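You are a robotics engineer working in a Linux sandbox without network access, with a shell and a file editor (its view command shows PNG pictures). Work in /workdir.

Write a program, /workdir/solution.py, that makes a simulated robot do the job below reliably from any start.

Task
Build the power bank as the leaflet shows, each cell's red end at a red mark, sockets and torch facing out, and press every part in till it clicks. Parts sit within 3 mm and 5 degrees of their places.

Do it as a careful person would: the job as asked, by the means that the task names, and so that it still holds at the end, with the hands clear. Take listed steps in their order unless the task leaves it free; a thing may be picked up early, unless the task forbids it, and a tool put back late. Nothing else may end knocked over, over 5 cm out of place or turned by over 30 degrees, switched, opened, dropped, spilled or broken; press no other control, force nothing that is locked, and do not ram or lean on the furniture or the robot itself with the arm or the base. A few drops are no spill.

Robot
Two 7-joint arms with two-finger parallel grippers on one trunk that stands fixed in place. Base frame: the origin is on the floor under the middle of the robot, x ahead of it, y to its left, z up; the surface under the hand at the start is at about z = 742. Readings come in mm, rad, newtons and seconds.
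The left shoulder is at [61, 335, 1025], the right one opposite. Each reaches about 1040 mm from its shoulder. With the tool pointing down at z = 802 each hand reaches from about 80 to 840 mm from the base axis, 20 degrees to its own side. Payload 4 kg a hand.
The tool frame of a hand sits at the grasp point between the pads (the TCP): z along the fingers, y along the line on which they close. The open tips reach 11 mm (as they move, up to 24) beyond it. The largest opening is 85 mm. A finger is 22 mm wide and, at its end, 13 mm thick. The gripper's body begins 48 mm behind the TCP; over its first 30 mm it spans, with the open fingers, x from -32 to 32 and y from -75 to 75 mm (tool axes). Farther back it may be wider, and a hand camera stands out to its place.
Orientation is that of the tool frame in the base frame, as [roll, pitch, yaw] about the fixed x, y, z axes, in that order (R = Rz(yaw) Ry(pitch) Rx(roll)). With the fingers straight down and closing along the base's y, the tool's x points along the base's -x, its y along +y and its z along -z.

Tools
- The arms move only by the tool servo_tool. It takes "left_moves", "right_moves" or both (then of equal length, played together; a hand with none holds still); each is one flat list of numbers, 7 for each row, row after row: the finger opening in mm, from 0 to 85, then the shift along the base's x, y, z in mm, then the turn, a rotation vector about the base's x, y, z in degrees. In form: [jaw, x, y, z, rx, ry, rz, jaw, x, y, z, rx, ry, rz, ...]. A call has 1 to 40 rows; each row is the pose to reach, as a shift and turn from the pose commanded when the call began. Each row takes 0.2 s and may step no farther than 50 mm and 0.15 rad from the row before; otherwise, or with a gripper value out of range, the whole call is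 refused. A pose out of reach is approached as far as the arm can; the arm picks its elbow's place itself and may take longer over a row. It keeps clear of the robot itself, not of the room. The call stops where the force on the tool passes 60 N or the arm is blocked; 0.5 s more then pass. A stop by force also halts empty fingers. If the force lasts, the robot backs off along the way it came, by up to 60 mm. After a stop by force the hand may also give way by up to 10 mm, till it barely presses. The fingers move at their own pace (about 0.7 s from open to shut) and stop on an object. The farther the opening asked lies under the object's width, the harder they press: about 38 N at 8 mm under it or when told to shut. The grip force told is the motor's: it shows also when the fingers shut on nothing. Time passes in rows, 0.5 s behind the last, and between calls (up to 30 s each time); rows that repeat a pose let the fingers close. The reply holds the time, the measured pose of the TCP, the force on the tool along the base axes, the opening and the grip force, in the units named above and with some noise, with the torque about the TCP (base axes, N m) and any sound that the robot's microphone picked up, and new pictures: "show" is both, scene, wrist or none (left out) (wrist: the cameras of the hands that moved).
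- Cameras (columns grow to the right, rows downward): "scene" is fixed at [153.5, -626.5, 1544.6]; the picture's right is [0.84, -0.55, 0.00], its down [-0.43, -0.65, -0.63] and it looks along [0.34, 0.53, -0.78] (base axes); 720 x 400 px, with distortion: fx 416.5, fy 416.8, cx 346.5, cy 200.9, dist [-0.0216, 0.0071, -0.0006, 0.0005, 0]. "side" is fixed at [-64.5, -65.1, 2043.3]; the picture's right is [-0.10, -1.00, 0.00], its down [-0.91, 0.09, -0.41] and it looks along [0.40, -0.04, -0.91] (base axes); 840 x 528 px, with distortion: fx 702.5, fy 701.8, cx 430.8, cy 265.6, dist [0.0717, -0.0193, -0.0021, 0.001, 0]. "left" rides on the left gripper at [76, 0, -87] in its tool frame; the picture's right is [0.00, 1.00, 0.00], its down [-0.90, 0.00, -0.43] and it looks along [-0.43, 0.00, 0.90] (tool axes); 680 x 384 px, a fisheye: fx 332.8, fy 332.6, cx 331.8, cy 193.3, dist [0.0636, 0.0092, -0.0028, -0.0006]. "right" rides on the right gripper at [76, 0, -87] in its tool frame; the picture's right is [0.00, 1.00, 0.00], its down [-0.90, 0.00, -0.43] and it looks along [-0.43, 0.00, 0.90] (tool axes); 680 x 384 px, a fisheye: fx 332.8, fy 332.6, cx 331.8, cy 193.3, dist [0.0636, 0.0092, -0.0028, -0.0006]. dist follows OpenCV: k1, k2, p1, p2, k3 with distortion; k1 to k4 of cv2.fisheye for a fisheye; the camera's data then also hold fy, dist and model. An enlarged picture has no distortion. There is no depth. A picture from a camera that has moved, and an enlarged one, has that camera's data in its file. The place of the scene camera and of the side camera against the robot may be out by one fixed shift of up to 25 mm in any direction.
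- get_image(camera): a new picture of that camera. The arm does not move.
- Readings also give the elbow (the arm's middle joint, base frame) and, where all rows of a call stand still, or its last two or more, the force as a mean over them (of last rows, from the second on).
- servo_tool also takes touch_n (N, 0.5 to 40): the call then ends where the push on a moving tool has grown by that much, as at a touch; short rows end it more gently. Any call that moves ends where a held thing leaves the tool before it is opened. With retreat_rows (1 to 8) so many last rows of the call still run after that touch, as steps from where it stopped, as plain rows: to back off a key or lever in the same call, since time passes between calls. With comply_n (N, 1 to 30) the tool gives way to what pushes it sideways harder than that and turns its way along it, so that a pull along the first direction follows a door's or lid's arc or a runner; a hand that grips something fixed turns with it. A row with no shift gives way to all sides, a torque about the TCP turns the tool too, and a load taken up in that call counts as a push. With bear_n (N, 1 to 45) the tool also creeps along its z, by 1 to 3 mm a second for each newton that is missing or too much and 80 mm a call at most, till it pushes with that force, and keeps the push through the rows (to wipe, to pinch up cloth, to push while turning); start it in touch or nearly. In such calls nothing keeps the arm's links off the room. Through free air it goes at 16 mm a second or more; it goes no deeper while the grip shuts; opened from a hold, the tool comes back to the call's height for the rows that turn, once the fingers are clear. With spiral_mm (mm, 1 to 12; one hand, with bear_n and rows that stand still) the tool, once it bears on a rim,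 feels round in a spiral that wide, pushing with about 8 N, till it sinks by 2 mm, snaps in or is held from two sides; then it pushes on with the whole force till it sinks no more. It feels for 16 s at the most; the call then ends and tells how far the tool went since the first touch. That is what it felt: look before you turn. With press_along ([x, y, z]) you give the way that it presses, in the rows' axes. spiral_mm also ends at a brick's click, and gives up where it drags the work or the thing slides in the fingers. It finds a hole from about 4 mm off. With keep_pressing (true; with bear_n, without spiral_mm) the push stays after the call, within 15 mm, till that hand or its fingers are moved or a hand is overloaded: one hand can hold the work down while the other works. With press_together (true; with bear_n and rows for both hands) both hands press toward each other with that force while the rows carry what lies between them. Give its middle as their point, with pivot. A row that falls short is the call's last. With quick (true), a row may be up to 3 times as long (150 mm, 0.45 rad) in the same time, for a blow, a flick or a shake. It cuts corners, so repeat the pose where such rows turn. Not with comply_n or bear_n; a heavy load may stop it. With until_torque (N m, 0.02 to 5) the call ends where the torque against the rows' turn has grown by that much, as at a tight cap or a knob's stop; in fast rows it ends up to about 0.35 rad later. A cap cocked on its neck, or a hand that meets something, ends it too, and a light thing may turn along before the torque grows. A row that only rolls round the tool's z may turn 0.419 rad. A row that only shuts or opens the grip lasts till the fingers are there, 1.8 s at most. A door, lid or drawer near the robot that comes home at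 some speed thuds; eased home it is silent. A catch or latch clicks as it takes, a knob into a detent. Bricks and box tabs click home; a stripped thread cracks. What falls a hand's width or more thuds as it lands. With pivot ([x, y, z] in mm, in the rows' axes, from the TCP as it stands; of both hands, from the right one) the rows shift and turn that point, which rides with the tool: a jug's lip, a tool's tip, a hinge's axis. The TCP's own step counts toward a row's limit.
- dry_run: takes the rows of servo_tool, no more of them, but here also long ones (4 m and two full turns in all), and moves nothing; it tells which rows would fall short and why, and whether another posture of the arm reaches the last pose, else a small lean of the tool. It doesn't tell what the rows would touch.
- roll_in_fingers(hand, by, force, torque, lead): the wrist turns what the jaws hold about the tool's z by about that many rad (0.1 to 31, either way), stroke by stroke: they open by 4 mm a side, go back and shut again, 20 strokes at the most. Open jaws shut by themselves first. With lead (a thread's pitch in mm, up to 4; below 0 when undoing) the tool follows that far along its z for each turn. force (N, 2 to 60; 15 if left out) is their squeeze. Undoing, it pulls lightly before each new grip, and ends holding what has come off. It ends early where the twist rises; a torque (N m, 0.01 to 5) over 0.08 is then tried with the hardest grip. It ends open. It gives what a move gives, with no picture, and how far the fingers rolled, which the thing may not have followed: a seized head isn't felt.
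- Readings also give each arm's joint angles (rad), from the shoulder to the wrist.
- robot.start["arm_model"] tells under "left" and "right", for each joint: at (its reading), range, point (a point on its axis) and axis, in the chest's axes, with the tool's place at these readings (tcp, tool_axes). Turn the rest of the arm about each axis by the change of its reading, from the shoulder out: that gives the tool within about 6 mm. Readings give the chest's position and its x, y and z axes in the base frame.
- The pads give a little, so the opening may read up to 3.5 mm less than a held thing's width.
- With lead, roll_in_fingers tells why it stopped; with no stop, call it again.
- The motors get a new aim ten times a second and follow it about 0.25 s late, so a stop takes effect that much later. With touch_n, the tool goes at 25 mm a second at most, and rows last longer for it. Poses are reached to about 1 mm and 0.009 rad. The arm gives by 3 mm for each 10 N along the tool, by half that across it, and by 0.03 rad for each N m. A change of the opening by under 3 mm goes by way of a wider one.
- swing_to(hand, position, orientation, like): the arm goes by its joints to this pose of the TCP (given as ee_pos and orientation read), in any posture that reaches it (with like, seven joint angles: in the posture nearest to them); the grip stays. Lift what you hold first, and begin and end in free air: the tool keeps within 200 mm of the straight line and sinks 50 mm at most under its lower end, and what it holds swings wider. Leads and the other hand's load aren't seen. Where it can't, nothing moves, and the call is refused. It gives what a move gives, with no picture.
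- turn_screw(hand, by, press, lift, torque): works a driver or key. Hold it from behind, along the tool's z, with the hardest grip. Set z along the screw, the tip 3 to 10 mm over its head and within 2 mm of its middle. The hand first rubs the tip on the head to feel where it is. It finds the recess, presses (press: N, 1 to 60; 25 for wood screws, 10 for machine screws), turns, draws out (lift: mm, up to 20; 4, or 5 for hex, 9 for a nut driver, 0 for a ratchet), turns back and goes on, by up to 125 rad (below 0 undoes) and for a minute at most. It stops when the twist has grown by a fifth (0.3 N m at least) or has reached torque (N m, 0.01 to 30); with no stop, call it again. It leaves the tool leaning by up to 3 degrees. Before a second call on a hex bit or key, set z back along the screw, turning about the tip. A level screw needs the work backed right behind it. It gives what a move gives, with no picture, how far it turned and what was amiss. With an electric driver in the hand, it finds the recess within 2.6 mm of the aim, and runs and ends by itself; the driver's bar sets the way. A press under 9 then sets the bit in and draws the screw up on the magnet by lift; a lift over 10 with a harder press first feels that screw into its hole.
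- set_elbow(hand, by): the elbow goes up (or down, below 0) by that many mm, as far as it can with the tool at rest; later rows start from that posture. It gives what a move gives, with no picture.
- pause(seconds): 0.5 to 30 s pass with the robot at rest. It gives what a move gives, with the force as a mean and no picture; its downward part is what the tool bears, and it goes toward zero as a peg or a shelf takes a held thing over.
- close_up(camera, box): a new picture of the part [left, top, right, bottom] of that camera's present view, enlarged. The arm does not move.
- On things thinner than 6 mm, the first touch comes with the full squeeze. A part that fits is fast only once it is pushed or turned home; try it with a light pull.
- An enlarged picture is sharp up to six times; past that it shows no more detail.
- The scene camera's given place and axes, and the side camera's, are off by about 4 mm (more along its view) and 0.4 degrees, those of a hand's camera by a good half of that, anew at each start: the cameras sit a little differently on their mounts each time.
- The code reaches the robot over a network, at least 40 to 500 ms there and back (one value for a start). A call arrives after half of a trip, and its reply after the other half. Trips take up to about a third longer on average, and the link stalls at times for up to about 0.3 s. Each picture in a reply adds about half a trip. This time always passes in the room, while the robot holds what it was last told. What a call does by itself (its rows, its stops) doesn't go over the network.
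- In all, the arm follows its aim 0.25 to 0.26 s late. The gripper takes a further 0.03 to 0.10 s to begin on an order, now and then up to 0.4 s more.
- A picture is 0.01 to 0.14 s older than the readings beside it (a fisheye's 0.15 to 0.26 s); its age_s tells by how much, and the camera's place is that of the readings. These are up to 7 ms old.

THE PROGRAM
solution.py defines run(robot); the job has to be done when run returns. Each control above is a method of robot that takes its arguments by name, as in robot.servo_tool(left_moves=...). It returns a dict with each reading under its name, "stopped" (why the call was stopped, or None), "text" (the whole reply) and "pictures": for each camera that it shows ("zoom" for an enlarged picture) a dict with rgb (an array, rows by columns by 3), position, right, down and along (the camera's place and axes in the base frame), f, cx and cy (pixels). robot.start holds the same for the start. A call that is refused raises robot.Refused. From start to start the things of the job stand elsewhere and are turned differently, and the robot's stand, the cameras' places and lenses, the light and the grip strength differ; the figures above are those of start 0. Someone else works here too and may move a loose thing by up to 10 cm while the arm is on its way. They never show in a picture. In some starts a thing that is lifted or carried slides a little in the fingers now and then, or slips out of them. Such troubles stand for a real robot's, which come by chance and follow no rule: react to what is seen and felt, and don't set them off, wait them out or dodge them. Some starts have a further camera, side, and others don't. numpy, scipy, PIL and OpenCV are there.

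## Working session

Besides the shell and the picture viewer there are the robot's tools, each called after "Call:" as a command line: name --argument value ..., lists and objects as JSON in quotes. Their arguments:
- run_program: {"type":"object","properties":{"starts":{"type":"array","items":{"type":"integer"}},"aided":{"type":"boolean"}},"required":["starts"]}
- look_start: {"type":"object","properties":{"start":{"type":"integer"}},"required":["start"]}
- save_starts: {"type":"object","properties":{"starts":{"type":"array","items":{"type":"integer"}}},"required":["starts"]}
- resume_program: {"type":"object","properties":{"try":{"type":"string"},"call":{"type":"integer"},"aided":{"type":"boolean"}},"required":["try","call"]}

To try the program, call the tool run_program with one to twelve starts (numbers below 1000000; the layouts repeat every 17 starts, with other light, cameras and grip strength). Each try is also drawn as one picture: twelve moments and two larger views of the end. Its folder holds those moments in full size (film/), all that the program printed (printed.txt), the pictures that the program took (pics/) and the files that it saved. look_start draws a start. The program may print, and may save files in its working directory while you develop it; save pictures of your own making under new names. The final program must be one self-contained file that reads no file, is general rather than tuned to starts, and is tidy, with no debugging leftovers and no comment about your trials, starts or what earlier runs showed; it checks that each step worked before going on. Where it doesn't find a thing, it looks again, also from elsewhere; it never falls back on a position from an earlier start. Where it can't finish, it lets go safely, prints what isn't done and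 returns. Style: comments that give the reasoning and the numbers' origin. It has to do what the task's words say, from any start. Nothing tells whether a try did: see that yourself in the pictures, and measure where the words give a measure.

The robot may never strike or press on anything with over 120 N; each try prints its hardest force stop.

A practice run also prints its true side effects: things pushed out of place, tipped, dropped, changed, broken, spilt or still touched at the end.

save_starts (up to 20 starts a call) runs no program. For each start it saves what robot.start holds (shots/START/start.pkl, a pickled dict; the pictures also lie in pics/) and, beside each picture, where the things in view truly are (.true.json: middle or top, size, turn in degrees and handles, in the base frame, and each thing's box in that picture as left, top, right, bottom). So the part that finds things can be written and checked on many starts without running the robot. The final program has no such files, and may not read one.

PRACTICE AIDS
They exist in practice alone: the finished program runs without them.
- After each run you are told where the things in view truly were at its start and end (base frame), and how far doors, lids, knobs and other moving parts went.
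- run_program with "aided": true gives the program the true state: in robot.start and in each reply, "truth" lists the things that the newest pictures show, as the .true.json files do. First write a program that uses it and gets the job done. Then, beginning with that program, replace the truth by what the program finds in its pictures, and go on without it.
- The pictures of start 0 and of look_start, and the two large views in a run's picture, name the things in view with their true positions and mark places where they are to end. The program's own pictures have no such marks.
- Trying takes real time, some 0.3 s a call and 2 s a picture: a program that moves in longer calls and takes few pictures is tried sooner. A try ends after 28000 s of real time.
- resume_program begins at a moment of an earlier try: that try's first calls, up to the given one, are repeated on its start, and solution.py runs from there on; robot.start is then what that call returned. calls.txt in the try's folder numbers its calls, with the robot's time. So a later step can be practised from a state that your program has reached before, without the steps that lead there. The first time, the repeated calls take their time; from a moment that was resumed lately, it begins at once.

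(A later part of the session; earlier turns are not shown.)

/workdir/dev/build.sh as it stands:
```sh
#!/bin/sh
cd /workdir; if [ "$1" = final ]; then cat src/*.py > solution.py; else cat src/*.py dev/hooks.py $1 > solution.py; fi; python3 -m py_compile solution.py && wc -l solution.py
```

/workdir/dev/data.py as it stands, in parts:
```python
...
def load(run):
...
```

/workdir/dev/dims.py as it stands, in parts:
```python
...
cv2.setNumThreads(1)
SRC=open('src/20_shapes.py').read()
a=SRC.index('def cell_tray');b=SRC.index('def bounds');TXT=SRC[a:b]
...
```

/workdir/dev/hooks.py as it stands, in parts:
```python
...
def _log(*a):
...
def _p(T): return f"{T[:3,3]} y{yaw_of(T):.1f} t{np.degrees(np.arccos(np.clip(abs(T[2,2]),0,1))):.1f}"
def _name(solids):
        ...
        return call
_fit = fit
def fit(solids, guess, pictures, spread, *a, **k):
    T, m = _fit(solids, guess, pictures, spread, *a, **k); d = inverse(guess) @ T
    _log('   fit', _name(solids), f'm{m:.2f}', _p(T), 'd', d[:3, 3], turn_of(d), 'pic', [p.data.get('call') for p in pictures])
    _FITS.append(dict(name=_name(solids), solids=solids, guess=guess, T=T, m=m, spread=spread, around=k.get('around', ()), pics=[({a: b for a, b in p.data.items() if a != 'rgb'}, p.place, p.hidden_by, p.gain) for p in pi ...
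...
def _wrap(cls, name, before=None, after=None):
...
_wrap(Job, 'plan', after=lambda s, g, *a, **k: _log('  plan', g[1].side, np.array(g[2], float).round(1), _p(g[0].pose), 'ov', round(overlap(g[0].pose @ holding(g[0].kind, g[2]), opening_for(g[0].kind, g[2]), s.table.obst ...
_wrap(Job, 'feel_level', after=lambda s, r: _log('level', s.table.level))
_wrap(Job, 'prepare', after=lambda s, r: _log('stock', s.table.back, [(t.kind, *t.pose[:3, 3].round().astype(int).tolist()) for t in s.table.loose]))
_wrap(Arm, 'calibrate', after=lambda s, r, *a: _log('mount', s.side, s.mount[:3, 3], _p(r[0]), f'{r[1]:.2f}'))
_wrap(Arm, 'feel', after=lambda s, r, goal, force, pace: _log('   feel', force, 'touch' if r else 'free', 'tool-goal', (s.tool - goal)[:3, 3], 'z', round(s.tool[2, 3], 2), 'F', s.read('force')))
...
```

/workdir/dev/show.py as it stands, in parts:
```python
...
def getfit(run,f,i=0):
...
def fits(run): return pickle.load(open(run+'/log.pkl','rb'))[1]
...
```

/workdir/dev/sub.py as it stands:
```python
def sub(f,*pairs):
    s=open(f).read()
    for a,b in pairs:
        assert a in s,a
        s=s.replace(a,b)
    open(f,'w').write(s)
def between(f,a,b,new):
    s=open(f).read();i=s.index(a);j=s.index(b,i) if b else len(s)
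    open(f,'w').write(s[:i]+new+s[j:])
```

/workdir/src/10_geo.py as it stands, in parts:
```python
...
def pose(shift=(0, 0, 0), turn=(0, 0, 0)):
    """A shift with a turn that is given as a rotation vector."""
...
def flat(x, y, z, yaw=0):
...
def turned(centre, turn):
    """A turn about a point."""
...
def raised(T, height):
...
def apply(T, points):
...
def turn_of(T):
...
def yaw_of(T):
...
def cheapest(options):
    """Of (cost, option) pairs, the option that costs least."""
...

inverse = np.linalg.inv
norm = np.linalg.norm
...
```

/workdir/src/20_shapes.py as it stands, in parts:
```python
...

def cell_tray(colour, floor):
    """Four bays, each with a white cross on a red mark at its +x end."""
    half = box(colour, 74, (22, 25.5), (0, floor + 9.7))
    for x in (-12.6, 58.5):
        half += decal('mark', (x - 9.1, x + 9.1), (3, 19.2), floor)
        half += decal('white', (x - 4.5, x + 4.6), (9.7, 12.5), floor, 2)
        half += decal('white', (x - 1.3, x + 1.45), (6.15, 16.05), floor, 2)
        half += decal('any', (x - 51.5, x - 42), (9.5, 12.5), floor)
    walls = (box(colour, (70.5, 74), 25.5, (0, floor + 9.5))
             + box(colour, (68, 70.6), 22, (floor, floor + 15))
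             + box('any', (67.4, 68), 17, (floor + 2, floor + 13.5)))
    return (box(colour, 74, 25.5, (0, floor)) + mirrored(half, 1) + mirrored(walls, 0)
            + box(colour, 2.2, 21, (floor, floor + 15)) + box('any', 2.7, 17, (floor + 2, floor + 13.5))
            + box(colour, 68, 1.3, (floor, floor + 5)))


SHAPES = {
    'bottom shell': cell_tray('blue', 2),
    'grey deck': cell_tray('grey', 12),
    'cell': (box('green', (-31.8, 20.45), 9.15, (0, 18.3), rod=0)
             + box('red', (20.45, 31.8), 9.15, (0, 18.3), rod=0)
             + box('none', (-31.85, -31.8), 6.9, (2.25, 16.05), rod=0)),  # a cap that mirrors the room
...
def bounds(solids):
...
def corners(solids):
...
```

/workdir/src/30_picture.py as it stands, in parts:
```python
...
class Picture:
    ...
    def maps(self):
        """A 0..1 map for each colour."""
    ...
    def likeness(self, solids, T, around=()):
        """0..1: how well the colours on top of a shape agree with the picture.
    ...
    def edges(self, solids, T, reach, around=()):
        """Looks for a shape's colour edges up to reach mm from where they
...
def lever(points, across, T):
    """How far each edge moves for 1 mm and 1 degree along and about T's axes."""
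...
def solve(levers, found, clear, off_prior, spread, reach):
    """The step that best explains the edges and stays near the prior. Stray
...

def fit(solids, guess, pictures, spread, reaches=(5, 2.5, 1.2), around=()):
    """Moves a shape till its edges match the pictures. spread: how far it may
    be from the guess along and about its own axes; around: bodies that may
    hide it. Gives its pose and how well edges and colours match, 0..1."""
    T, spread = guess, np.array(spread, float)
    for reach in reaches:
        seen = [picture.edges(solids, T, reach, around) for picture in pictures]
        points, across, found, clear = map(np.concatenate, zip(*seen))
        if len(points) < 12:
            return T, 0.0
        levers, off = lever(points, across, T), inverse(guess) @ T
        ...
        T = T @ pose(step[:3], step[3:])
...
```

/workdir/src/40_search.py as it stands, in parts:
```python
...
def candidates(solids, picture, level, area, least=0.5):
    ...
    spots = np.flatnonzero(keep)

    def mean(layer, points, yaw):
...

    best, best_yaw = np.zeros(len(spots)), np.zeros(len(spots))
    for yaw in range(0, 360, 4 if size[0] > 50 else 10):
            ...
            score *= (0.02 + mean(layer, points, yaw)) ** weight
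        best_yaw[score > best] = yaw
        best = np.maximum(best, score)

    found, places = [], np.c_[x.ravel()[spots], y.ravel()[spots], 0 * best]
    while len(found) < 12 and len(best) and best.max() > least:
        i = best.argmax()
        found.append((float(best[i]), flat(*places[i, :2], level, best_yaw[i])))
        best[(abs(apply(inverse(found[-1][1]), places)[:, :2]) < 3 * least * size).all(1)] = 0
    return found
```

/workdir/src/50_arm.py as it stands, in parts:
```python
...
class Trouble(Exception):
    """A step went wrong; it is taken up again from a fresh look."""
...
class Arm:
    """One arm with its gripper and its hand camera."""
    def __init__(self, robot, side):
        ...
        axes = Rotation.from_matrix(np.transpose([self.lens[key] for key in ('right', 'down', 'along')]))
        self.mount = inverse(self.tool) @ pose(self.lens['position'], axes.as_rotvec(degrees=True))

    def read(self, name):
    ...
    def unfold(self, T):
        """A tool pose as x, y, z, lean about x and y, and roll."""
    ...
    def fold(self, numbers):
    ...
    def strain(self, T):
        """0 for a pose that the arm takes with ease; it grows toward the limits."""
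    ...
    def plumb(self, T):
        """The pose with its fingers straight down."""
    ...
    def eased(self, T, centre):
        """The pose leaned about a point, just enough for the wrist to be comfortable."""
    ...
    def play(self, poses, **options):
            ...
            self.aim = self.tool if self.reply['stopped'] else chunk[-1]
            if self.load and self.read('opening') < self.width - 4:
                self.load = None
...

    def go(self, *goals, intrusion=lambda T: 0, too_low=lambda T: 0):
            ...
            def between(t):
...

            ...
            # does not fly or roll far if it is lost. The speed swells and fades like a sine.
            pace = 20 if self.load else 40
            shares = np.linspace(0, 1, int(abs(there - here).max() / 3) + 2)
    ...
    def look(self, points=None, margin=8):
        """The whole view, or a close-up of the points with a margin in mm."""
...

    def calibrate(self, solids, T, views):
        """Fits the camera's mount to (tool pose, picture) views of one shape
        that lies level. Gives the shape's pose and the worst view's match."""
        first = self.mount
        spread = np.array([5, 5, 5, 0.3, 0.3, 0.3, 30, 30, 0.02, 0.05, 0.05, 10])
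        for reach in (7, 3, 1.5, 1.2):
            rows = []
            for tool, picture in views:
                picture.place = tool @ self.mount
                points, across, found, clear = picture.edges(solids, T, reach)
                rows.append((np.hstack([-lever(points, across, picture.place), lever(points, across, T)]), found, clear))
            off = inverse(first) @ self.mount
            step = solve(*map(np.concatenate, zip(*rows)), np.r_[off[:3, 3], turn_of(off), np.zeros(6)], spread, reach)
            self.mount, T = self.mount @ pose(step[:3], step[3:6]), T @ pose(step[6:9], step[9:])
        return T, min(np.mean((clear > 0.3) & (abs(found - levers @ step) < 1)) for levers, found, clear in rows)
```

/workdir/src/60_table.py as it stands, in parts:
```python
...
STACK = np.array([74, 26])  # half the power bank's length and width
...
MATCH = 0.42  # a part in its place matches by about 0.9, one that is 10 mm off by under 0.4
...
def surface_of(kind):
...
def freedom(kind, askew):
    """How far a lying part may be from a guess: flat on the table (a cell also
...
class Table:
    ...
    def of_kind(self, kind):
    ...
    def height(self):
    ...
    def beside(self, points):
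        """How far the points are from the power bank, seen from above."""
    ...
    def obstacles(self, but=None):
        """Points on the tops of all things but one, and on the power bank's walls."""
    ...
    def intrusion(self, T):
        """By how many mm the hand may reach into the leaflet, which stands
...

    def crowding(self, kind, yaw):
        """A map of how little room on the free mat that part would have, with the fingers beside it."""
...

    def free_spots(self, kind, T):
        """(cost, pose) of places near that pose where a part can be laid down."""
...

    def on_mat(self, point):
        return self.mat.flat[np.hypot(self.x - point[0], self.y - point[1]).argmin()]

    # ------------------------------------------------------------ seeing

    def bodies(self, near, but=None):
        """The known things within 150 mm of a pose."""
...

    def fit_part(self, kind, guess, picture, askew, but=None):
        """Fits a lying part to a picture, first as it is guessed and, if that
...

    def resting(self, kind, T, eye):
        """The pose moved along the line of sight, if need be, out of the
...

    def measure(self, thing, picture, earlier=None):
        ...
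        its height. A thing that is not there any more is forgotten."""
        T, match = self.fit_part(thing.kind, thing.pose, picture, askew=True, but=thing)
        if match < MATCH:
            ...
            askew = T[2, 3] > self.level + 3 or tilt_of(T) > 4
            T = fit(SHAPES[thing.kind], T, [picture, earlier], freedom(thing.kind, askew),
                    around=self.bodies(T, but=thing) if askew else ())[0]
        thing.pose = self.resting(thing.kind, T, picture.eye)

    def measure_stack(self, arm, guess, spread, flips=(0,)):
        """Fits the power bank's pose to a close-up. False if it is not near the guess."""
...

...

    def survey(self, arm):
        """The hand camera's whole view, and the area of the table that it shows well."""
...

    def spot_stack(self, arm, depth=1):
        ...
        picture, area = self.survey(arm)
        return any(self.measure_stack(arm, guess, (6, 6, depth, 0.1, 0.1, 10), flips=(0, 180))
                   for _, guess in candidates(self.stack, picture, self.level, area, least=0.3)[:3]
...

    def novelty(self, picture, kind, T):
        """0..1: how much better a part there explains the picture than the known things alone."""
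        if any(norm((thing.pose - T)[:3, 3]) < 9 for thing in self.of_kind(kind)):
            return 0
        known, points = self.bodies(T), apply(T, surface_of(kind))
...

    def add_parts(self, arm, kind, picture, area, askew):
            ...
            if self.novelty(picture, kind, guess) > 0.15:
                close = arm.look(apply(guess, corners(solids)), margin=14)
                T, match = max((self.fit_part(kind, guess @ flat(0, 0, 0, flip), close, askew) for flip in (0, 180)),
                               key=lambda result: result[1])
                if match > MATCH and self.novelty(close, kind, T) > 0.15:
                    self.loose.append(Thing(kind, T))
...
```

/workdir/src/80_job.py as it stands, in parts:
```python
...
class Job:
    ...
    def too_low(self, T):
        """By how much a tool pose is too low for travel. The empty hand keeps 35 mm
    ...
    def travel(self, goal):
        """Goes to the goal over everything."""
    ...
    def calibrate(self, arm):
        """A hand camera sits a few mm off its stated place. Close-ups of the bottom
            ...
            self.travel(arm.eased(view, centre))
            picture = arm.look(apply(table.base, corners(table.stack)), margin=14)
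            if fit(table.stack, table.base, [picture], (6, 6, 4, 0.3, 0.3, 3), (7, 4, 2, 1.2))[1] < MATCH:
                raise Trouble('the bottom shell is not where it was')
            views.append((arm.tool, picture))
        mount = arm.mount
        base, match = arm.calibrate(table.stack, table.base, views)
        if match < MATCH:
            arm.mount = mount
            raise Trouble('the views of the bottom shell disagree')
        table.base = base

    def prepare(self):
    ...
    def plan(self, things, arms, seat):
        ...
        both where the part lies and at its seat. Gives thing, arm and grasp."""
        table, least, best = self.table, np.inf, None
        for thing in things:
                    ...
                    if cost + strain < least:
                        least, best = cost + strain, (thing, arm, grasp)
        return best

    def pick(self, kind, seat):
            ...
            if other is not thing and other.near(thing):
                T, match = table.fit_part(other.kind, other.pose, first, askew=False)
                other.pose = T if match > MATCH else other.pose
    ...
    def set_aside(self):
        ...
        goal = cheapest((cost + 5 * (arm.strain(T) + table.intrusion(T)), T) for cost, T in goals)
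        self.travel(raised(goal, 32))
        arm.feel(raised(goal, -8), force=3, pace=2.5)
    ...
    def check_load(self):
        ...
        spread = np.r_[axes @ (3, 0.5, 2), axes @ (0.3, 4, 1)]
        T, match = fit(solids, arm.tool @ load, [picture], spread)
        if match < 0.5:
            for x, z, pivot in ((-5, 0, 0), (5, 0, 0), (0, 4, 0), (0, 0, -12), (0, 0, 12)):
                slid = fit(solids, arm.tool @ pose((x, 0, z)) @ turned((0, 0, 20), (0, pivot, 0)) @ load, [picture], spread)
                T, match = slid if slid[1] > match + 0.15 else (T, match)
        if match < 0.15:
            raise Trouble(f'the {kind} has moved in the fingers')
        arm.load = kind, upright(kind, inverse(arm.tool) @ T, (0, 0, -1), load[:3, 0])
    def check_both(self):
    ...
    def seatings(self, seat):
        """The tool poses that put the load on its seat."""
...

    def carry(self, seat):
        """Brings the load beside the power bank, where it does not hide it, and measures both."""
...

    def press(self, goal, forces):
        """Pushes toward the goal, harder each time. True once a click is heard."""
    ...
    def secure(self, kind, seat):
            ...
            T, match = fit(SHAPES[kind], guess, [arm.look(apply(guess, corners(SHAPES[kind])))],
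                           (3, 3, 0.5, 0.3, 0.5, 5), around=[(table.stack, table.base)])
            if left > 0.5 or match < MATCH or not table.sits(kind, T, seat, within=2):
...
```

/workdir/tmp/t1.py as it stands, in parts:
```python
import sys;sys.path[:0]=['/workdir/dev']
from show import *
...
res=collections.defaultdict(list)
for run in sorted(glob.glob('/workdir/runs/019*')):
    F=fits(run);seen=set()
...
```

```bash
cd /workdir && cat > tmp/e1.py <<'E'
import sys;sys.path[:0]=['/workdir/dev']
from sub import *
sub('src/10_geo.py',('''inverse = np.linalg.inv''','''def best(results):
    """Of (pose, match) pairs, the one that matches best."""
    return max(results, key=lambda pair: pair[1])


inverse = np.linalg.inv'''))
sub('src/20_shapes.py',('''def cell_tray(colour, floor):''','''MARKS = -12.6, 58.5  # x of the red marks in a cell tray


def cell_tray(colour, floor):'''),("for x in (-12.6, 58.5):","for x in MARKS:"))
between('src/30_picture.py','def fit(solids, guess',None,'''def fit_edges(solids, guess, pictures, spread, reaches=(7, 4, 2, 1.2), around=()):
    """Moves a shape till its edges match the pictures. spread: how far it may
    be from the guess along and about its own axes; around: bodies that may
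    hide it. Gives its pose and how well the edges match, 0..1."""
    T, spread = guess, np.array(spread, float)
    for reach in reaches:
        seen = [picture.edges(solids, T, reach, around) for picture in pictures]
        points, across, found, clear = map(np.concatenate, zip(*seen))
        if len(points) < 12:
            return T, 0.0
        levers, off = lever(points, across, T), inverse(guess) @ T
        step = solve(levers, found, clear, np.r_[off[:3, 3], turn_of(off)], spread, reach)
        T = T @ pose(step[:3], step[3:])
    # Long edges would still match after a shift along them, so those that fix
    # the one and the other level direction count equally.
    good = (clear > 0.3) & (abs(found - levers @ step) < 0.6)
    weights = levers[:, np.argsort(abs(T[2, :3]))[:2]] ** 2
    return T, float(np.sqrt(np.prod(good @ weights / (weights.sum(0) + 1e-9))))


def fit(solids, guess, pictures, spread, reaches=(7, 4, 2, 1.2), around=()):
    """The same, with a match in which the colours count too."""
    T, match = fit_edges(solids, guess, pictures, spread, reaches, around)
    return T, match * pictures[0].likeness(solids, T, around)


NEAR = 5, 2.5, 1.2  # the reaches for a guess that is good already
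''')
sub('src/40_search.py',('''    best, best_yaw = np.zeros(len(spots)), np.zeros(len(spots))''','''    scores, yaws = np.zeros((2, len(spots)))'''),
('''        best_yaw[score > best] = yaw
        best = np.maximum(best, score)''','''        yaws[score > scores] = yaw
        scores = np.maximum(scores, score)'''),
('''0 * best]
    while len(found) < 12 and len(best) and best.max() > least:
        i = best.argmax()
        found.append((float(best[i]), flat(*places[i, :2], level, best_yaw[i])))
        best[(''','''0 * scores]
    while len(found) < 12 and scores.max(initial=0) > least:
        i = scores.argmax()
        found.append((float(scores[i]), flat(*places[i, :2], level, yaws[i])))
        scores[('''),
('''    return found
''','''    return found


def lookalikes(solids, T):
    """A candidate pose and those that a rough view takes for it: turned end for
    end about its middle or, with a cell tray, about its inner marks."""
    pivots = (0, MARKS[0]) if any(solid[0] in ('mark', 'grey') for solid in solids) else (0,)
    return [T] + [T @ turned((x, 0, 0), (0, 0, 180)) for x in pivots]
'''))
sub('src/50_arm.py',
("        self.mount = inverse(self.tool) @ pose(self.lens['position'], axes.as_rotvec(degrees=True))",
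 "        self.stated = inverse(self.tool) @ pose(self.lens['position'], axes.as_rotvec(degrees=True))\n        self.mount = self.stated  # the camera's pose in the tool frame"),
("            if self.load and self.read('opening') < self.width - 4:",
 "            if self.load and (self.read('opening') < self.width - 4 or 'left the tool' in str(self.reply['stopped'])):"),
("pace = 20 if self.load else 40","pace = 10 if self.load else 40"))
between('src/50_arm.py','    def calibrate(self, solids',None,'''    def calibrate(self, solids, T, views):
        """Fits the camera's mount to (tool pose, picture) views of one shape that
        lies level, and gives the shape's pose. The spread holds the mount near the
        stated one, to twice the stated error, and the shape at its felt height."""
        mount = self.mount
        spread = np.array([5, 5, 5, 0.3, 0.3, 0.3, 30, 30, 0.02, 0.05, 0.05, 10])
        for reach in (9, 4, 1.5, 1.2):
            rows = []
            for tool, picture in views:
                picture.place = tool @ mount
                points, across, found, clear = picture.edges(solids, T, reach)
                levers = np.hstack([-lever(points, across, picture.place), lever(points, across, T)])
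                rows.append((levers, found, clear))
            off = inverse(self.stated) @ mount
            step = solve(*map(np.concatenate, zip(*rows)), np.r_[off[:3, 3], turn_of(off), np.zeros(6)], spread, reach)
            mount, T = mount @ pose(step[:3], step[3:6]), T @ pose(step[6:9], step[9:])
        for (_, picture), (levers, found, clear) in zip(views, rows):
            good = (clear > 0.3) & (abs(found - levers @ step) < 1)
            if good.sum() <= 0.55 * len(good) or picture.likeness(solids, T) < 0.6:
                raise Trouble('the views of the bottom shell disagree')
        self.mount = mount
        return T
''')
between('src/60_table.py','    def crowding(self','    def free_spots','''    def taken(self):
        """A map of where the known things are."""
        taken = self.beside(np.dstack([self.x, self.y, 0 * self.x])) == 0
        taken[self.index(self.obstacles())] = True
        return taken

    def index(self, points):
        """Where the points are on the maps."""
        return tuple(np.clip(np.rint((points[..., i] - grid[0, 0]) / 4).astype(int), 0, grid.shape[1 - i] - 1)
                     for i, grid in ((1, self.y), (0, self.x)))

    def risk(self, kind):
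        """A 0..1 map of how likely that part, if lost there, lands on an edge, where it would
        tumble or roll off, rather than on the flat mat. The mat's map has holes where parts
        were; closing them leaves out only the ribbed tray of the cells."""
        free = cv2.morphologyEx(self.mat.astype(np.uint8), cv2.MORPH_CLOSE, np.ones((17, 17))) & ~self.taken()
        room = 4 * cv2.distanceTransform(free.astype(np.uint8), cv2.DIST_L2, 3)
        return np.exp(-(room / (bounds(SHAPES[kind])[1][0] + 10)) ** 2)

    def detours(self, kind, start, goal):
        """(cost, point) of the best places to pass on the way from start to goal.
        A millimetre over other things costs as much as eight over the free mat."""
        risk, shares = self.risk(kind), np.linspace(0, 1, 40)[:, None, None]
        points = np.dstack([self.x, self.y])[::5, ::5].reshape(-1, 2)
        cost = sum(norm(points - end, axis=1) * (1 + 7 * risk[self.index(end + shares * (points - end))].mean(0))
                   for end in (start, goal))
        return [(cost[i], points[i]) for i in np.argsort(cost)[:60]]

    def crowding(self, kind, yaw):
        """A map of how little room on the free mat that part would have, with the fingers beside it."""
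        taken = ~self.mat | self.taken() | (self.beside(np.dstack([self.x, self.y, 0 * self.x])) < 20)
        u, v = np.meshgrid(*[np.arange(-112, 113, 4)] * 2)
        outside = abs(apply(flat(0, 0, 0, -yaw), np.dstack([u, v, 0 * u]))) - bounds(SHAPES[kind])[1]
        outside = outside[..., :2].max(-1)
        return cv2.filter2D(taken.astype(np.float32), -1, (outside < 24) + 5.0 * (outside < 6))

''')
between('src/60_table.py','    def on_mat(self','    # ------------------------------------------------------------ seeing','')
between('src/60_table.py','    def fit_part(self','    def resting','''    def fit_part(self, kind, guesses, picture, askew, but=None):
        """Fits a lying part to a picture, first as it is guessed and, if that
        is poor and it may be askew, from tilted guesses. Gives pose and match."""
        solids = SHAPES[kind]
        T, match = best(fit(solids, guess, [picture], freedom(kind, False)) for guess in guesses)
        if askew and match < 0.75:
            tilts = [(0, 0, 0), (0, 18, 0), (0, -18, 0)] + [(18, 0, 0), (-18, 0, 0)] * (kind != 'cell')
            other = best(fit(solids, guess @ turned(surface_of(kind).mean(0), tilt), [picture], freedom(kind, True),
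                             around=self.bodies(guess, but)) for guess in guesses for tilt in tilts)
            if other[1] > match + 0.1:
                T, match = other
        return self.resting(kind, T, picture.eye), match

''')
between('src/60_table.py','    def measure_stack','    def survey','''    def measure_stack(self, arm, guesses, spread):
        """Fits the power bank's pose to a close-up. False if it is near none of the guesses."""
        picture = arm.look(np.vstack([apply(guess, corners(self.stack)) for guess in guesses]), margin=12)
        T, match = best(fit(self.stack, guess, [picture], spread) for guess in guesses)
        if match > MATCH:
            self.base = flat(*T[:2, 3], self.level, yaw_of(T))
        return match > MATCH

    def track_stack(self, arm):
        return self.measure_stack(arm, [self.base], (6, 6, 0.3, 0.05, 0.05, 5))

''')
sub('src/60_table.py',
("self.fit_part(thing.kind, thing.pose, picture","self.fit_part(thing.kind, [thing.pose], picture"),
("freedom(thing.kind, askew),\n","freedom(thing.kind, askew), NEAR,\n"),
("self.measure_stack(arm, guess, (6, 6, depth, 0.1, 0.1, 10), flips=(0, 180))","self.measure_stack(arm, lookalikes(self.stack, guess), (6, 6, depth, 0.1, 0.1, 10))"),
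('''        if any(norm((thing.pose - T)[:3, 3]) < 9 for thing in self.of_kind(kind)):
''','''        others = [thing.pose for thing in self.of_kind(kind)]
        others += [self.base @ pose(seat) for other, seat in self.built if other == kind]
        if any(norm((other - T)[:3, 3]) < 9 for other in others):
'''),
('''                close = arm.look(apply(guess, corners(solids)), margin=14)
                T, match = max((self.fit_part(kind, guess @ flat(0, 0, 0, flip), close, askew) for flip in (0, 180)),
                               key=lambda result: result[1])
''','''                alike = lookalikes(solids, guess)
                close = arm.look(np.vstack([apply(T, corners(solids)) for T in alike]), margin=14)
                T, match = self.fit_part(kind, alike, close, askew)
'''))
sub('src/80_job.py',
('''            picture = arm.look(apply(table.base, corners(table.stack)), margin=14)
            if fit(table.stack, table.base, [picture], (6, 6, 4, 0.3, 0.3, 3), (7, 4, 2, 1.2))[1] < MATCH:
                raise Trouble('the bottom shell is not where it was')
            views.append((arm.tool, picture))
        mount = arm.mount
        base, match = arm.calibrate(table.stack, table.base, views)
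        if match < MATCH:
            arm.mount = mount
            raise Trouble('the views of the bottom shell disagree')
        table.base = base
''','''            picture = arm.look(apply(table.base, corners(table.stack)), margin=14)
            views.append((arm.tool, picture))
            table.base = arm.calibrate(table.stack, table.base, views)  # so each view starts from a better guess
'''),
("table, least, best = self.table, np.inf, None","table, least, choice = self.table, np.inf, None"),
("least, best = cost + strain, (thing, arm, grasp)\n        return best","least, choice = cost + strain, (thing, arm, grasp)\n        return choice"),
("table.fit_part(other.kind, other.pose, first","table.fit_part(other.kind, [other.pose], first"),
('''        T, match = fit(solids, arm.tool @ load, [picture], spread)
        if match < 0.5:
            for x, z, pivot in ((-5, 0, 0), (5, 0, 0), (0, 4, 0), (0, 0, -12), (0, 0, 12)):
                slid = fit(solids, arm.tool @ pose((x, 0, z)) @ turned((0, 0, 20), (0, pivot, 0)) @ load, [picture], spread)
                T, match = slid if slid[1] > match + 0.15 else (T, match)
        if match < 0.15:
''','''        # Its top mirrors the hand now, so only its edges count.
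        T, match = fit_edges(solids, arm.tool @ load, [picture], spread, NEAR)
        if match < 0.6:
            slides = [pose((x, 0, z)) @ turned((0, 0, 20), (0, pivot, 0))
                      for x, z, pivot in ((-5, 0, 0), (5, 0, 0), (0, 4, 0), (0, 0, -12), (0, 0, 12))]
            slid = best(fit_edges(solids, arm.tool @ slide @ load, [picture], spread, NEAR) for slide in slides)
            if slid[1] > match + 0.2:
                T, match = slid
        if match < 0.3:
'''),
("(3, 3, 0.5, 0.3, 0.5, 5), around","(3, 3, 0.5, 0.3, 0.5, 5), NEAR, around"))
between('src/80_job.py','    def carry(self','    def press(self','''    def ferry(self, goal):
        """Travels with the load, as far as can be over the free mat."""
        arm, options = self.arm, []
        here, there = arm.unfold(arm.aim), arm.unfold(goal)
        for cost, point in self.table.detours(arm.load[0], here[:2], there[:2]):
            legs = norm(point - here[:2]), norm(point - there[:2])
            via = arm.fold(np.r_[point, (here + (there - here) * legs[0] / (sum(legs) + 1))[2:]])
            via = raised(via, self.too_low(via))
            stops = [via] * (sum(legs) > norm((there - here)[:2]) + 8)  # else it lies on the straight way
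            options.append((cost + 10 * len(stops) + 10 * (arm.strain(via) + self.table.intrusion(via)), stops))
        for stop in cheapest(options) + [goal]:
            self.travel(stop)

    def carry(self, seat):
        """Brings the load beside the power bank, where it does not hide it, and measures both."""
        arm, table = self.arm, self.table
        aside, risk, views = STACK[1] + table.apron + arm.width / 2 + 15, table.risk(arm.load[0]), []
        # The camera sees best what lies about 40 mm along the tool's x.
        for goal, offset in itertools.product(self.seatings(seat), ((40, aside, 0), (40, -aside, 0), (aside, 0, 0))):
            view = pose(table.base[:3, 3] - arm.plumb(goal)[:3, :3] @ offset - goal[:3, 3]) @ goal
            view = arm.eased(raised(view, self.too_low(view)), view[:3, 3])
            view = raised(view, self.too_low(view))
            way = 0.1 * norm((view - arm.aim)[:3, 3]) + 0.02 * norm(turn_of(view @ inverse(arm.aim)))
            views.append((way + view[2, 3] + 15 * risk[table.index(view[:3, 3])]
                          + arm.strain(view) + arm.strain(goal) + table.intrusion(view), view))
        self.ferry(cheapest(views))
        self.check_both()

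''')
sub('src/80_job.py',("        self.travel(raised(goal, 32))","        self.ferry(raised(goal, 32))"))
sub('dev/hooks.py',
("_fit = fit\ndef fit(solids, guess, pictures, spread, *a, **k):\n    T, m = _fit(solids, guess, pictures, spread, *a, **k); d = inverse(guess) @ T\n    _log('   fit', _name(solids), f'm{m:.2f}',",
 "_fit = fit_edges\ndef fit_edges(solids, guess, pictures, spread, reaches=(7, 4, 2, 1.2), around=()):\n    T, e = _fit(solids, guess, pictures, spread, reaches, around); d = inverse(guess) @ T; m = e * pictures[0].likeness(solids, T, around); k = dict(around=around)\n    _log('   fit', _name(solids), f'm{m:.2f} e{e:.2f}',"),
("    return T, m\n","    return T, e\n"),
("_p(r[0]), f'{r[1]:.2f}'))","_p(r)))"),
("_wrap(Job, 'feel_level'","_wrap(Job, 'travel', lambda s, goal: s.arm.load and _log('   to', _p(goal), 'risk', s.table.risk(s.arm.load[0])[s.table.index(np.linspace(s.arm.aim[:3, 3], goal[:3, 3], 10))].round(1)))\n_wrap(Job, 'feel_level'"))
E
python3 tmp/e1.py && dev/build.sh && grep -n "fit(\|fit_part(\|best" src/*.py | cut -c1-170
```

```text
1651 solution.py
src/10_geo.py:63:def best(results):
src/10_geo.py:64:    """Of (pose, match) pairs, the one that matches best."""
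src/30_picture.py:164:        best = np.argmax(jump * (1 - 0.3 * (offsets[mid] / reach) ** 2), 1)
src/30_picture.py:166:        clear = np.clip((jump[rows, best] - 0.25) / 0.35, 0, 1) * self.inside(pixels).all(1)
src/30_picture.py:169:        near = mid[best][:, None] + np.arange(-window - 1, window + 2)
src/30_picture.py:184:    """The step that best explains the edges and stays near the prior. Stray
src/30_picture.py:215:def fit(solids, guess, pictures, spread, reaches=(7, 4, 2, 1.2), around=()):
src/40_search.py:37:    lying on a surface at that level. Gives (score 0..1, pose), the best first."""
src/60_table.py:155:        """(cost, point) of the best places to pass on the way from start to goal.
src/60_table.py:188:    def fit_part(self, kind, guesses, picture, askew, but=None):
src/60_table.py:192:        T, match = best(fit(solids, guess, [picture], freedom(kind, False)) for guess in guesses)
src/60_table.py:195:            other = best(fit(solids, guess @ turned(surface_of(kind).mean(0), tilt), [picture], freedom(kind, True),
src/60_table.py:211:        T, match = self.fit_part(thing.kind, [thing.pose], picture, askew=True, but=thing)
src/60_table.py:217:            T = fit(SHAPES[thing.kind], T, [picture, earlier], freedom(thing.kind, askew), NEAR,
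src/60_table.py:224:        T, match = best(fit(self.stack, guess, [picture], spread) for guess in guesses)
src/60_table.py:271:                T, match = self.fit_part(kind, alike, close, askew)
src/80_job.py:170:                T, match = table.fit_part(other.kind, [other.pose], first, askew=False)
src/80_job.py:235:            slid = best(fit_edges(solids, arm.tool @ slide @ load, [picture], spread, NEAR) for slide in slides)
src/80_job.py:273:        # The camera sees best what lies about 40 mm along the tool's x.
src/80_job.py:355:            T, match = fit(SHAPES[kind], guess, [arm.look(apply(guess, corners(SHAPES[kind])))],
```

```bash
cd /workdir && sed -i 's/best = np.argmax(jump/peak = np.argmax(jump/; s/jump\[rows, best\]/jump[rows, peak]/; s/near = mid\[best\]/near = mid[peak]/' src/30_picture.py && cat > tmp/t2.py <<'E'
import sys,time;sys.path[:0]=['/workdir/dev']
from show import *
class A: pass
for run in sorted(glob.glob('/workdir/runs/019*')):
    F=fits(run);F=[f for f in F if f['name']=='bottom shell' and tuple(f['spread'])==(6,6,4,.3,.3,3)][:14 if not run.endswith(('149','150')) else 5]
    for k in range(0,len(F),7):
        a=A();views=[];T=F[k]['guess'];out=[];t0=time.time()
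        for f in F[k:k+7]:
            p=getfit(run,f);tool=p.hidden_by[0][1]
            if not views: a.stated=a.mount=inverse(tool)@p.place
            views.append((tool,p))
            try: T1=Arm.calibrate(a,SHAPES['bottom shell'],T,views)
            except Trouble: out.append('X');break
            P,Ac,Fo,C=p.edges(SHAPES['bottom shell'],T1,1.2)
            out.append(f"{norm((T1-T)[:2,3]):.1f}/{np.mean((C>.3)&(abs(Fo)<1)):.2f}/{p.likeness(SHAPES['bottom shell'],T1):.2f}");T=T1
        print(run[-3:],*out,(a.mount-a.stated)[:3,3],T[:2,3],round(time.time()-t0))
E
python3 tmp/t2.py; grep -h mount runs/019_start14[2-5]/trace.txt
```

```text
142 1.2/1.00/0.99 1.3/0.97/0.98 1.2/1.00/0.98 0.6/0.99/0.98 0.1/0.99/0.99 0.1/1.00/0.99 0.0/1.00/0.99 [-0.69  0.18  0.35] [298.47  46.75] 18
142 3.1/1.00/0.99 3.5/1.00/0.99 0.3/0.97/0.99 0.4/1.00/0.99 0.1/1.00/0.99 0.0/0.99/0.99 0.1/1.00/0.99 [ 0.26  3.29 -1.6 ] [298.5   46.75] 18
143 2.0/1.00/0.99 3.1/0.99/0.99 0.3/1.00/0.99 0.5/0.98/0.99 0.1/1.00/0.99 0.2/1.00/0.99 0.1/1.00/0.99 [-3.64 -0.27  1.21] [319.5  -58.09] 17
143 3.8/1.00/0.99 3.7/1.00/0.98 0.4/0.99/1.00 0.4/1.00/0.99 0.1/1.00/0.99 0.0/0.99/0.97 0.0/1.00/0.97 [ 3.06 -2.27  1.26] [319.63 -58.16] 16
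144 2.8/1.00/0.99 1.6/1.00/0.99 0.1/1.00/0.98 0.3/0.99/0.98 0.2/0.99/0.99 0.1/1.00/0.99 0.1/0.99/0.99 [-0.1   0.39 -0.75] [260.44  44.58] 16
144 1.8/1.00/0.99 2.1/1.00/0.99 0.6/0.97/0.99 0.1/1.00/0.99 0.1/1.00/0.99 0.0/0.99/0.99 0.0/1.00/0.99 [ 0.74  0.69 -4.55] [260.4   44.66] 17
145 2.6/1.00/0.99 1.6/0.96/0.99 0.4/0.96/0.99 0.3/1.00/0.99 0.3/0.94/0.99 0.0/0.95/0.97 0.1/1.00/0.99 [-0.37  0.89  3.49] [356.53 -21.73] 16
145 2.9/1.00/0.99 2.7/1.00/0.99 0.3/1.00/0.99 0.0/0.98/0.99 0.2/1.00/0.99 0.1/0.99/0.99 0.0/1.00/0.99 [-2.23 -0.3  -2.21] [356.46 -21.8 ] 17
146 0.9/1.00/0.99 3.3/0.99/0.99 1.0/1.00/0.98 0.5/1.00/0.98 0.0/0.99/0.99 0.1/1.00/1.00 0.1/1.00/0.99 [ 2.6  -0.02 -3.36] [325.76   0.34] 18
146 0.8/1.00/0.99 0.7/0.99/0.99 0.1/0.97/0.99 0.6/1.00/0.99 0.2/1.00/0.99 0.1/0.99/0.99 0.0/1.00/0.99 [-0.12  0.89  4.45] [325.82   0.24] 19
147 0.9/1.00/0.99 1.0/0.95/1.00 0.7/0.94/0.98 0.4/1.00/0.99 0.1/0.91/0.98 0.0/0.93/1.00 0.1/1.00/0.99 [-0.85  1.45  1.53] [391.98  18.02] 19
147 2.2/1.00/1.00 1.9/1.00/0.98 0.4/1.00/1.00 0.3/0.99/0.98 0.1/0.99/0.99 0.1/1.00/0.99 0.0/0.99/0.99 [ 1.01 -1.5  -3.53] [392.    17.97] 15
148 2.9/1.00/0.99 3.3/0.98/0.99 0.9/0.96/0.99 0.8/1.00/0.99 0.1/0.93/0.99 0.1/0.95/0.98 0.1/1.00/0.99 [ 2.48  2.11 -0.87] [406.46  22.7 ] 12
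148 1.7/1.00/0.99 0.9/1.00/0.99 0.5/0.99/0.99 1.3/0.99/0.99 0.0/1.00/0.99 0.0/0.99/0.99 0.0/1.00/0.99 [-1.01  1.43  2.1 ] [406.43  22.58] 12
149 3.8/1.00/0.99 4.6/0.98/1.00 0.4/0.98/0.99 0.7/0.99/0.98 0.1/1.00/0.99 [-5.23  1.35 -0.19] [324.31 -34.67] 6
150 2.1/0.64/0.86 1.4/0.61/0.83 0.9/0.64/0.86 0.9/0.60/0.88 0.6/0.69/0.88 [-2.08 -0.27  4.07] [399.12 -71.83] 6
151 X [0. 0. 0.] [440.59   6.31] 1
151 2.9/1.00/0.98 1.8/1.00/0.98 0.1/0.98/0.99 0.2/0.98/0.99 1.6/0.66/0.90 X [-1.88 -2.85 -0.04] [423.93 -40.47] 9
152 1.0/1.00/0.99 2.1/1.00/1.00 0.2/0.99/0.99 0.6/0.99/0.99 0.4/1.00/0.99 0.1/1.00/1.00 0.1/1.00/0.99 [-0.25  0.16  3.78] [481.39 -27.48] 12
152 3.9/1.00/1.00 4.0/0.99/0.99 0.4/1.00/0.99 0.4/1.00/0.99 0.1/0.96/0.99 0.1/0.75/0.99 0.0/1.00/0.99 [ 2.96 -1.56 -3.37] [481.18 -27.59] 13
153 1.2/1.00/1.00 1.4/1.00/0.99 0.5/1.00/0.98 0.7/1.00/0.97 0.1/1.00/0.99 0.0/1.00/0.99 0.0/1.00/0.99 [ 0.81  1.03 -3.47] [ 385.31 -175.36] 11
153 3.5/1.00/0.99 3.6/0.93/0.96 0.3/0.95/1.00 0.3/1.00/0.99 0.3/0.95/0.99 0.2/0.93/0.95 0.2/1.00/0.97 [ 3.07 -0.34 -7.46] [ 385.25 -175.28] 14
[40 118] mount right [ 74.96   0.31 -85.39] [298.47  46.75 741.7 ] y-95.4 t0.1 0.99
[98 261] mount left [ 75.48   2.58 -88.94] [298.5   46.75 741.7 ] y-95.5 t0.0 0.98
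[41 120] mount right [ 72.09  -0.3  -84.24] [319.5  -58.09 740.9 ] y-93.6 t0.1 0.98
[134 306] mount left [ 77.69  -2.26 -85.84] [319.63 -58.16 740.9 ] y-93.8 t0.0 0.99
[41 110] mount right [ 75.88   0.45 -86.33] [260.45  44.59 741.5 ] y-100.2 t0.1 0.99
[112 260] mount left [ 77.16  -0.12 -91.6 ] [260.4   44.66 741.5 ] y-99.9 t0.0 0.97
[40 100] mount right [ 75.13   0.76 -82.71] [356.53 -21.73 741.5 ] y-71.9 t0.0 0.90
[118 245] mount left [ 74.31   0.1  -89.42] [356.46 -21.8  741.5 ] y-71.8 t0.0 0.98
```

```bash
cd /workdir && cat > tmp/e2.py <<'E'
import sys;sys.path[:0]=['/workdir/dev']
from sub import *
between('src/50_arm.py','        for (_, picture), (levers','        self.mount = mount','''        if fit(solids, T, [views[-1][1]], spread=[0.01] * 6, reaches=[1.2])[1] < 0.6:
            raise Trouble('the views of the bottom shell disagree')
''')
E
python3 tmp/e2.py; sed -i 's|out.append(f"{norm.*|out.append(f"{fit(SHAPES['"'bottom shell'"'],T1,[p],[.01]*6,[1.2])[1]:.2f}");T=T1|' tmp/t2.py; sed -i 's/019\*/019_start1[45][09127]/' tmp/t2.py; python3 tmp/t2.py; dev/build.sh
```

```text
142 0.99 0.94 0.98 0.97 0.98 0.99 0.99 [-0.69  0.18  0.35] [298.47  46.75] 17
142 0.99 0.97 0.94 0.99 0.97 0.97 0.99 [ 0.26  3.29 -1.6 ] [298.5   46.75] 18
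147 0.99 0.94 0.92 0.99 0.90 0.90 0.99 [-0.85  1.45  1.53] [391.98  18.02] 20
147 1.00 0.94 1.00 0.97 0.97 0.97 0.98 [ 1.01 -1.5  -3.53] [392.    17.97] 18
149 0.99 0.95 0.95 0.97 0.97 [-5.23  1.35 -0.19] [324.31 -34.67] 11
150 X [0. 0. 0.] [398.31 -74.01] 1
151 X [0. 0. 0.] [440.59   6.31] 1
151 0.98 0.98 0.82 0.96 X [-1.69 -1.56 -1.14] [422.94 -41.73] 12
152 0.99 1.00 0.98 0.98 0.99 0.99 0.93 [-0.25  0.16  3.78] [481.39 -27.48] 19
152 1.00 0.96 0.97 0.99 0.90 0.76 0.99 [ 2.96 -1.56 -3.37] [481.18 -27.59] 18
1649 solution.py
```

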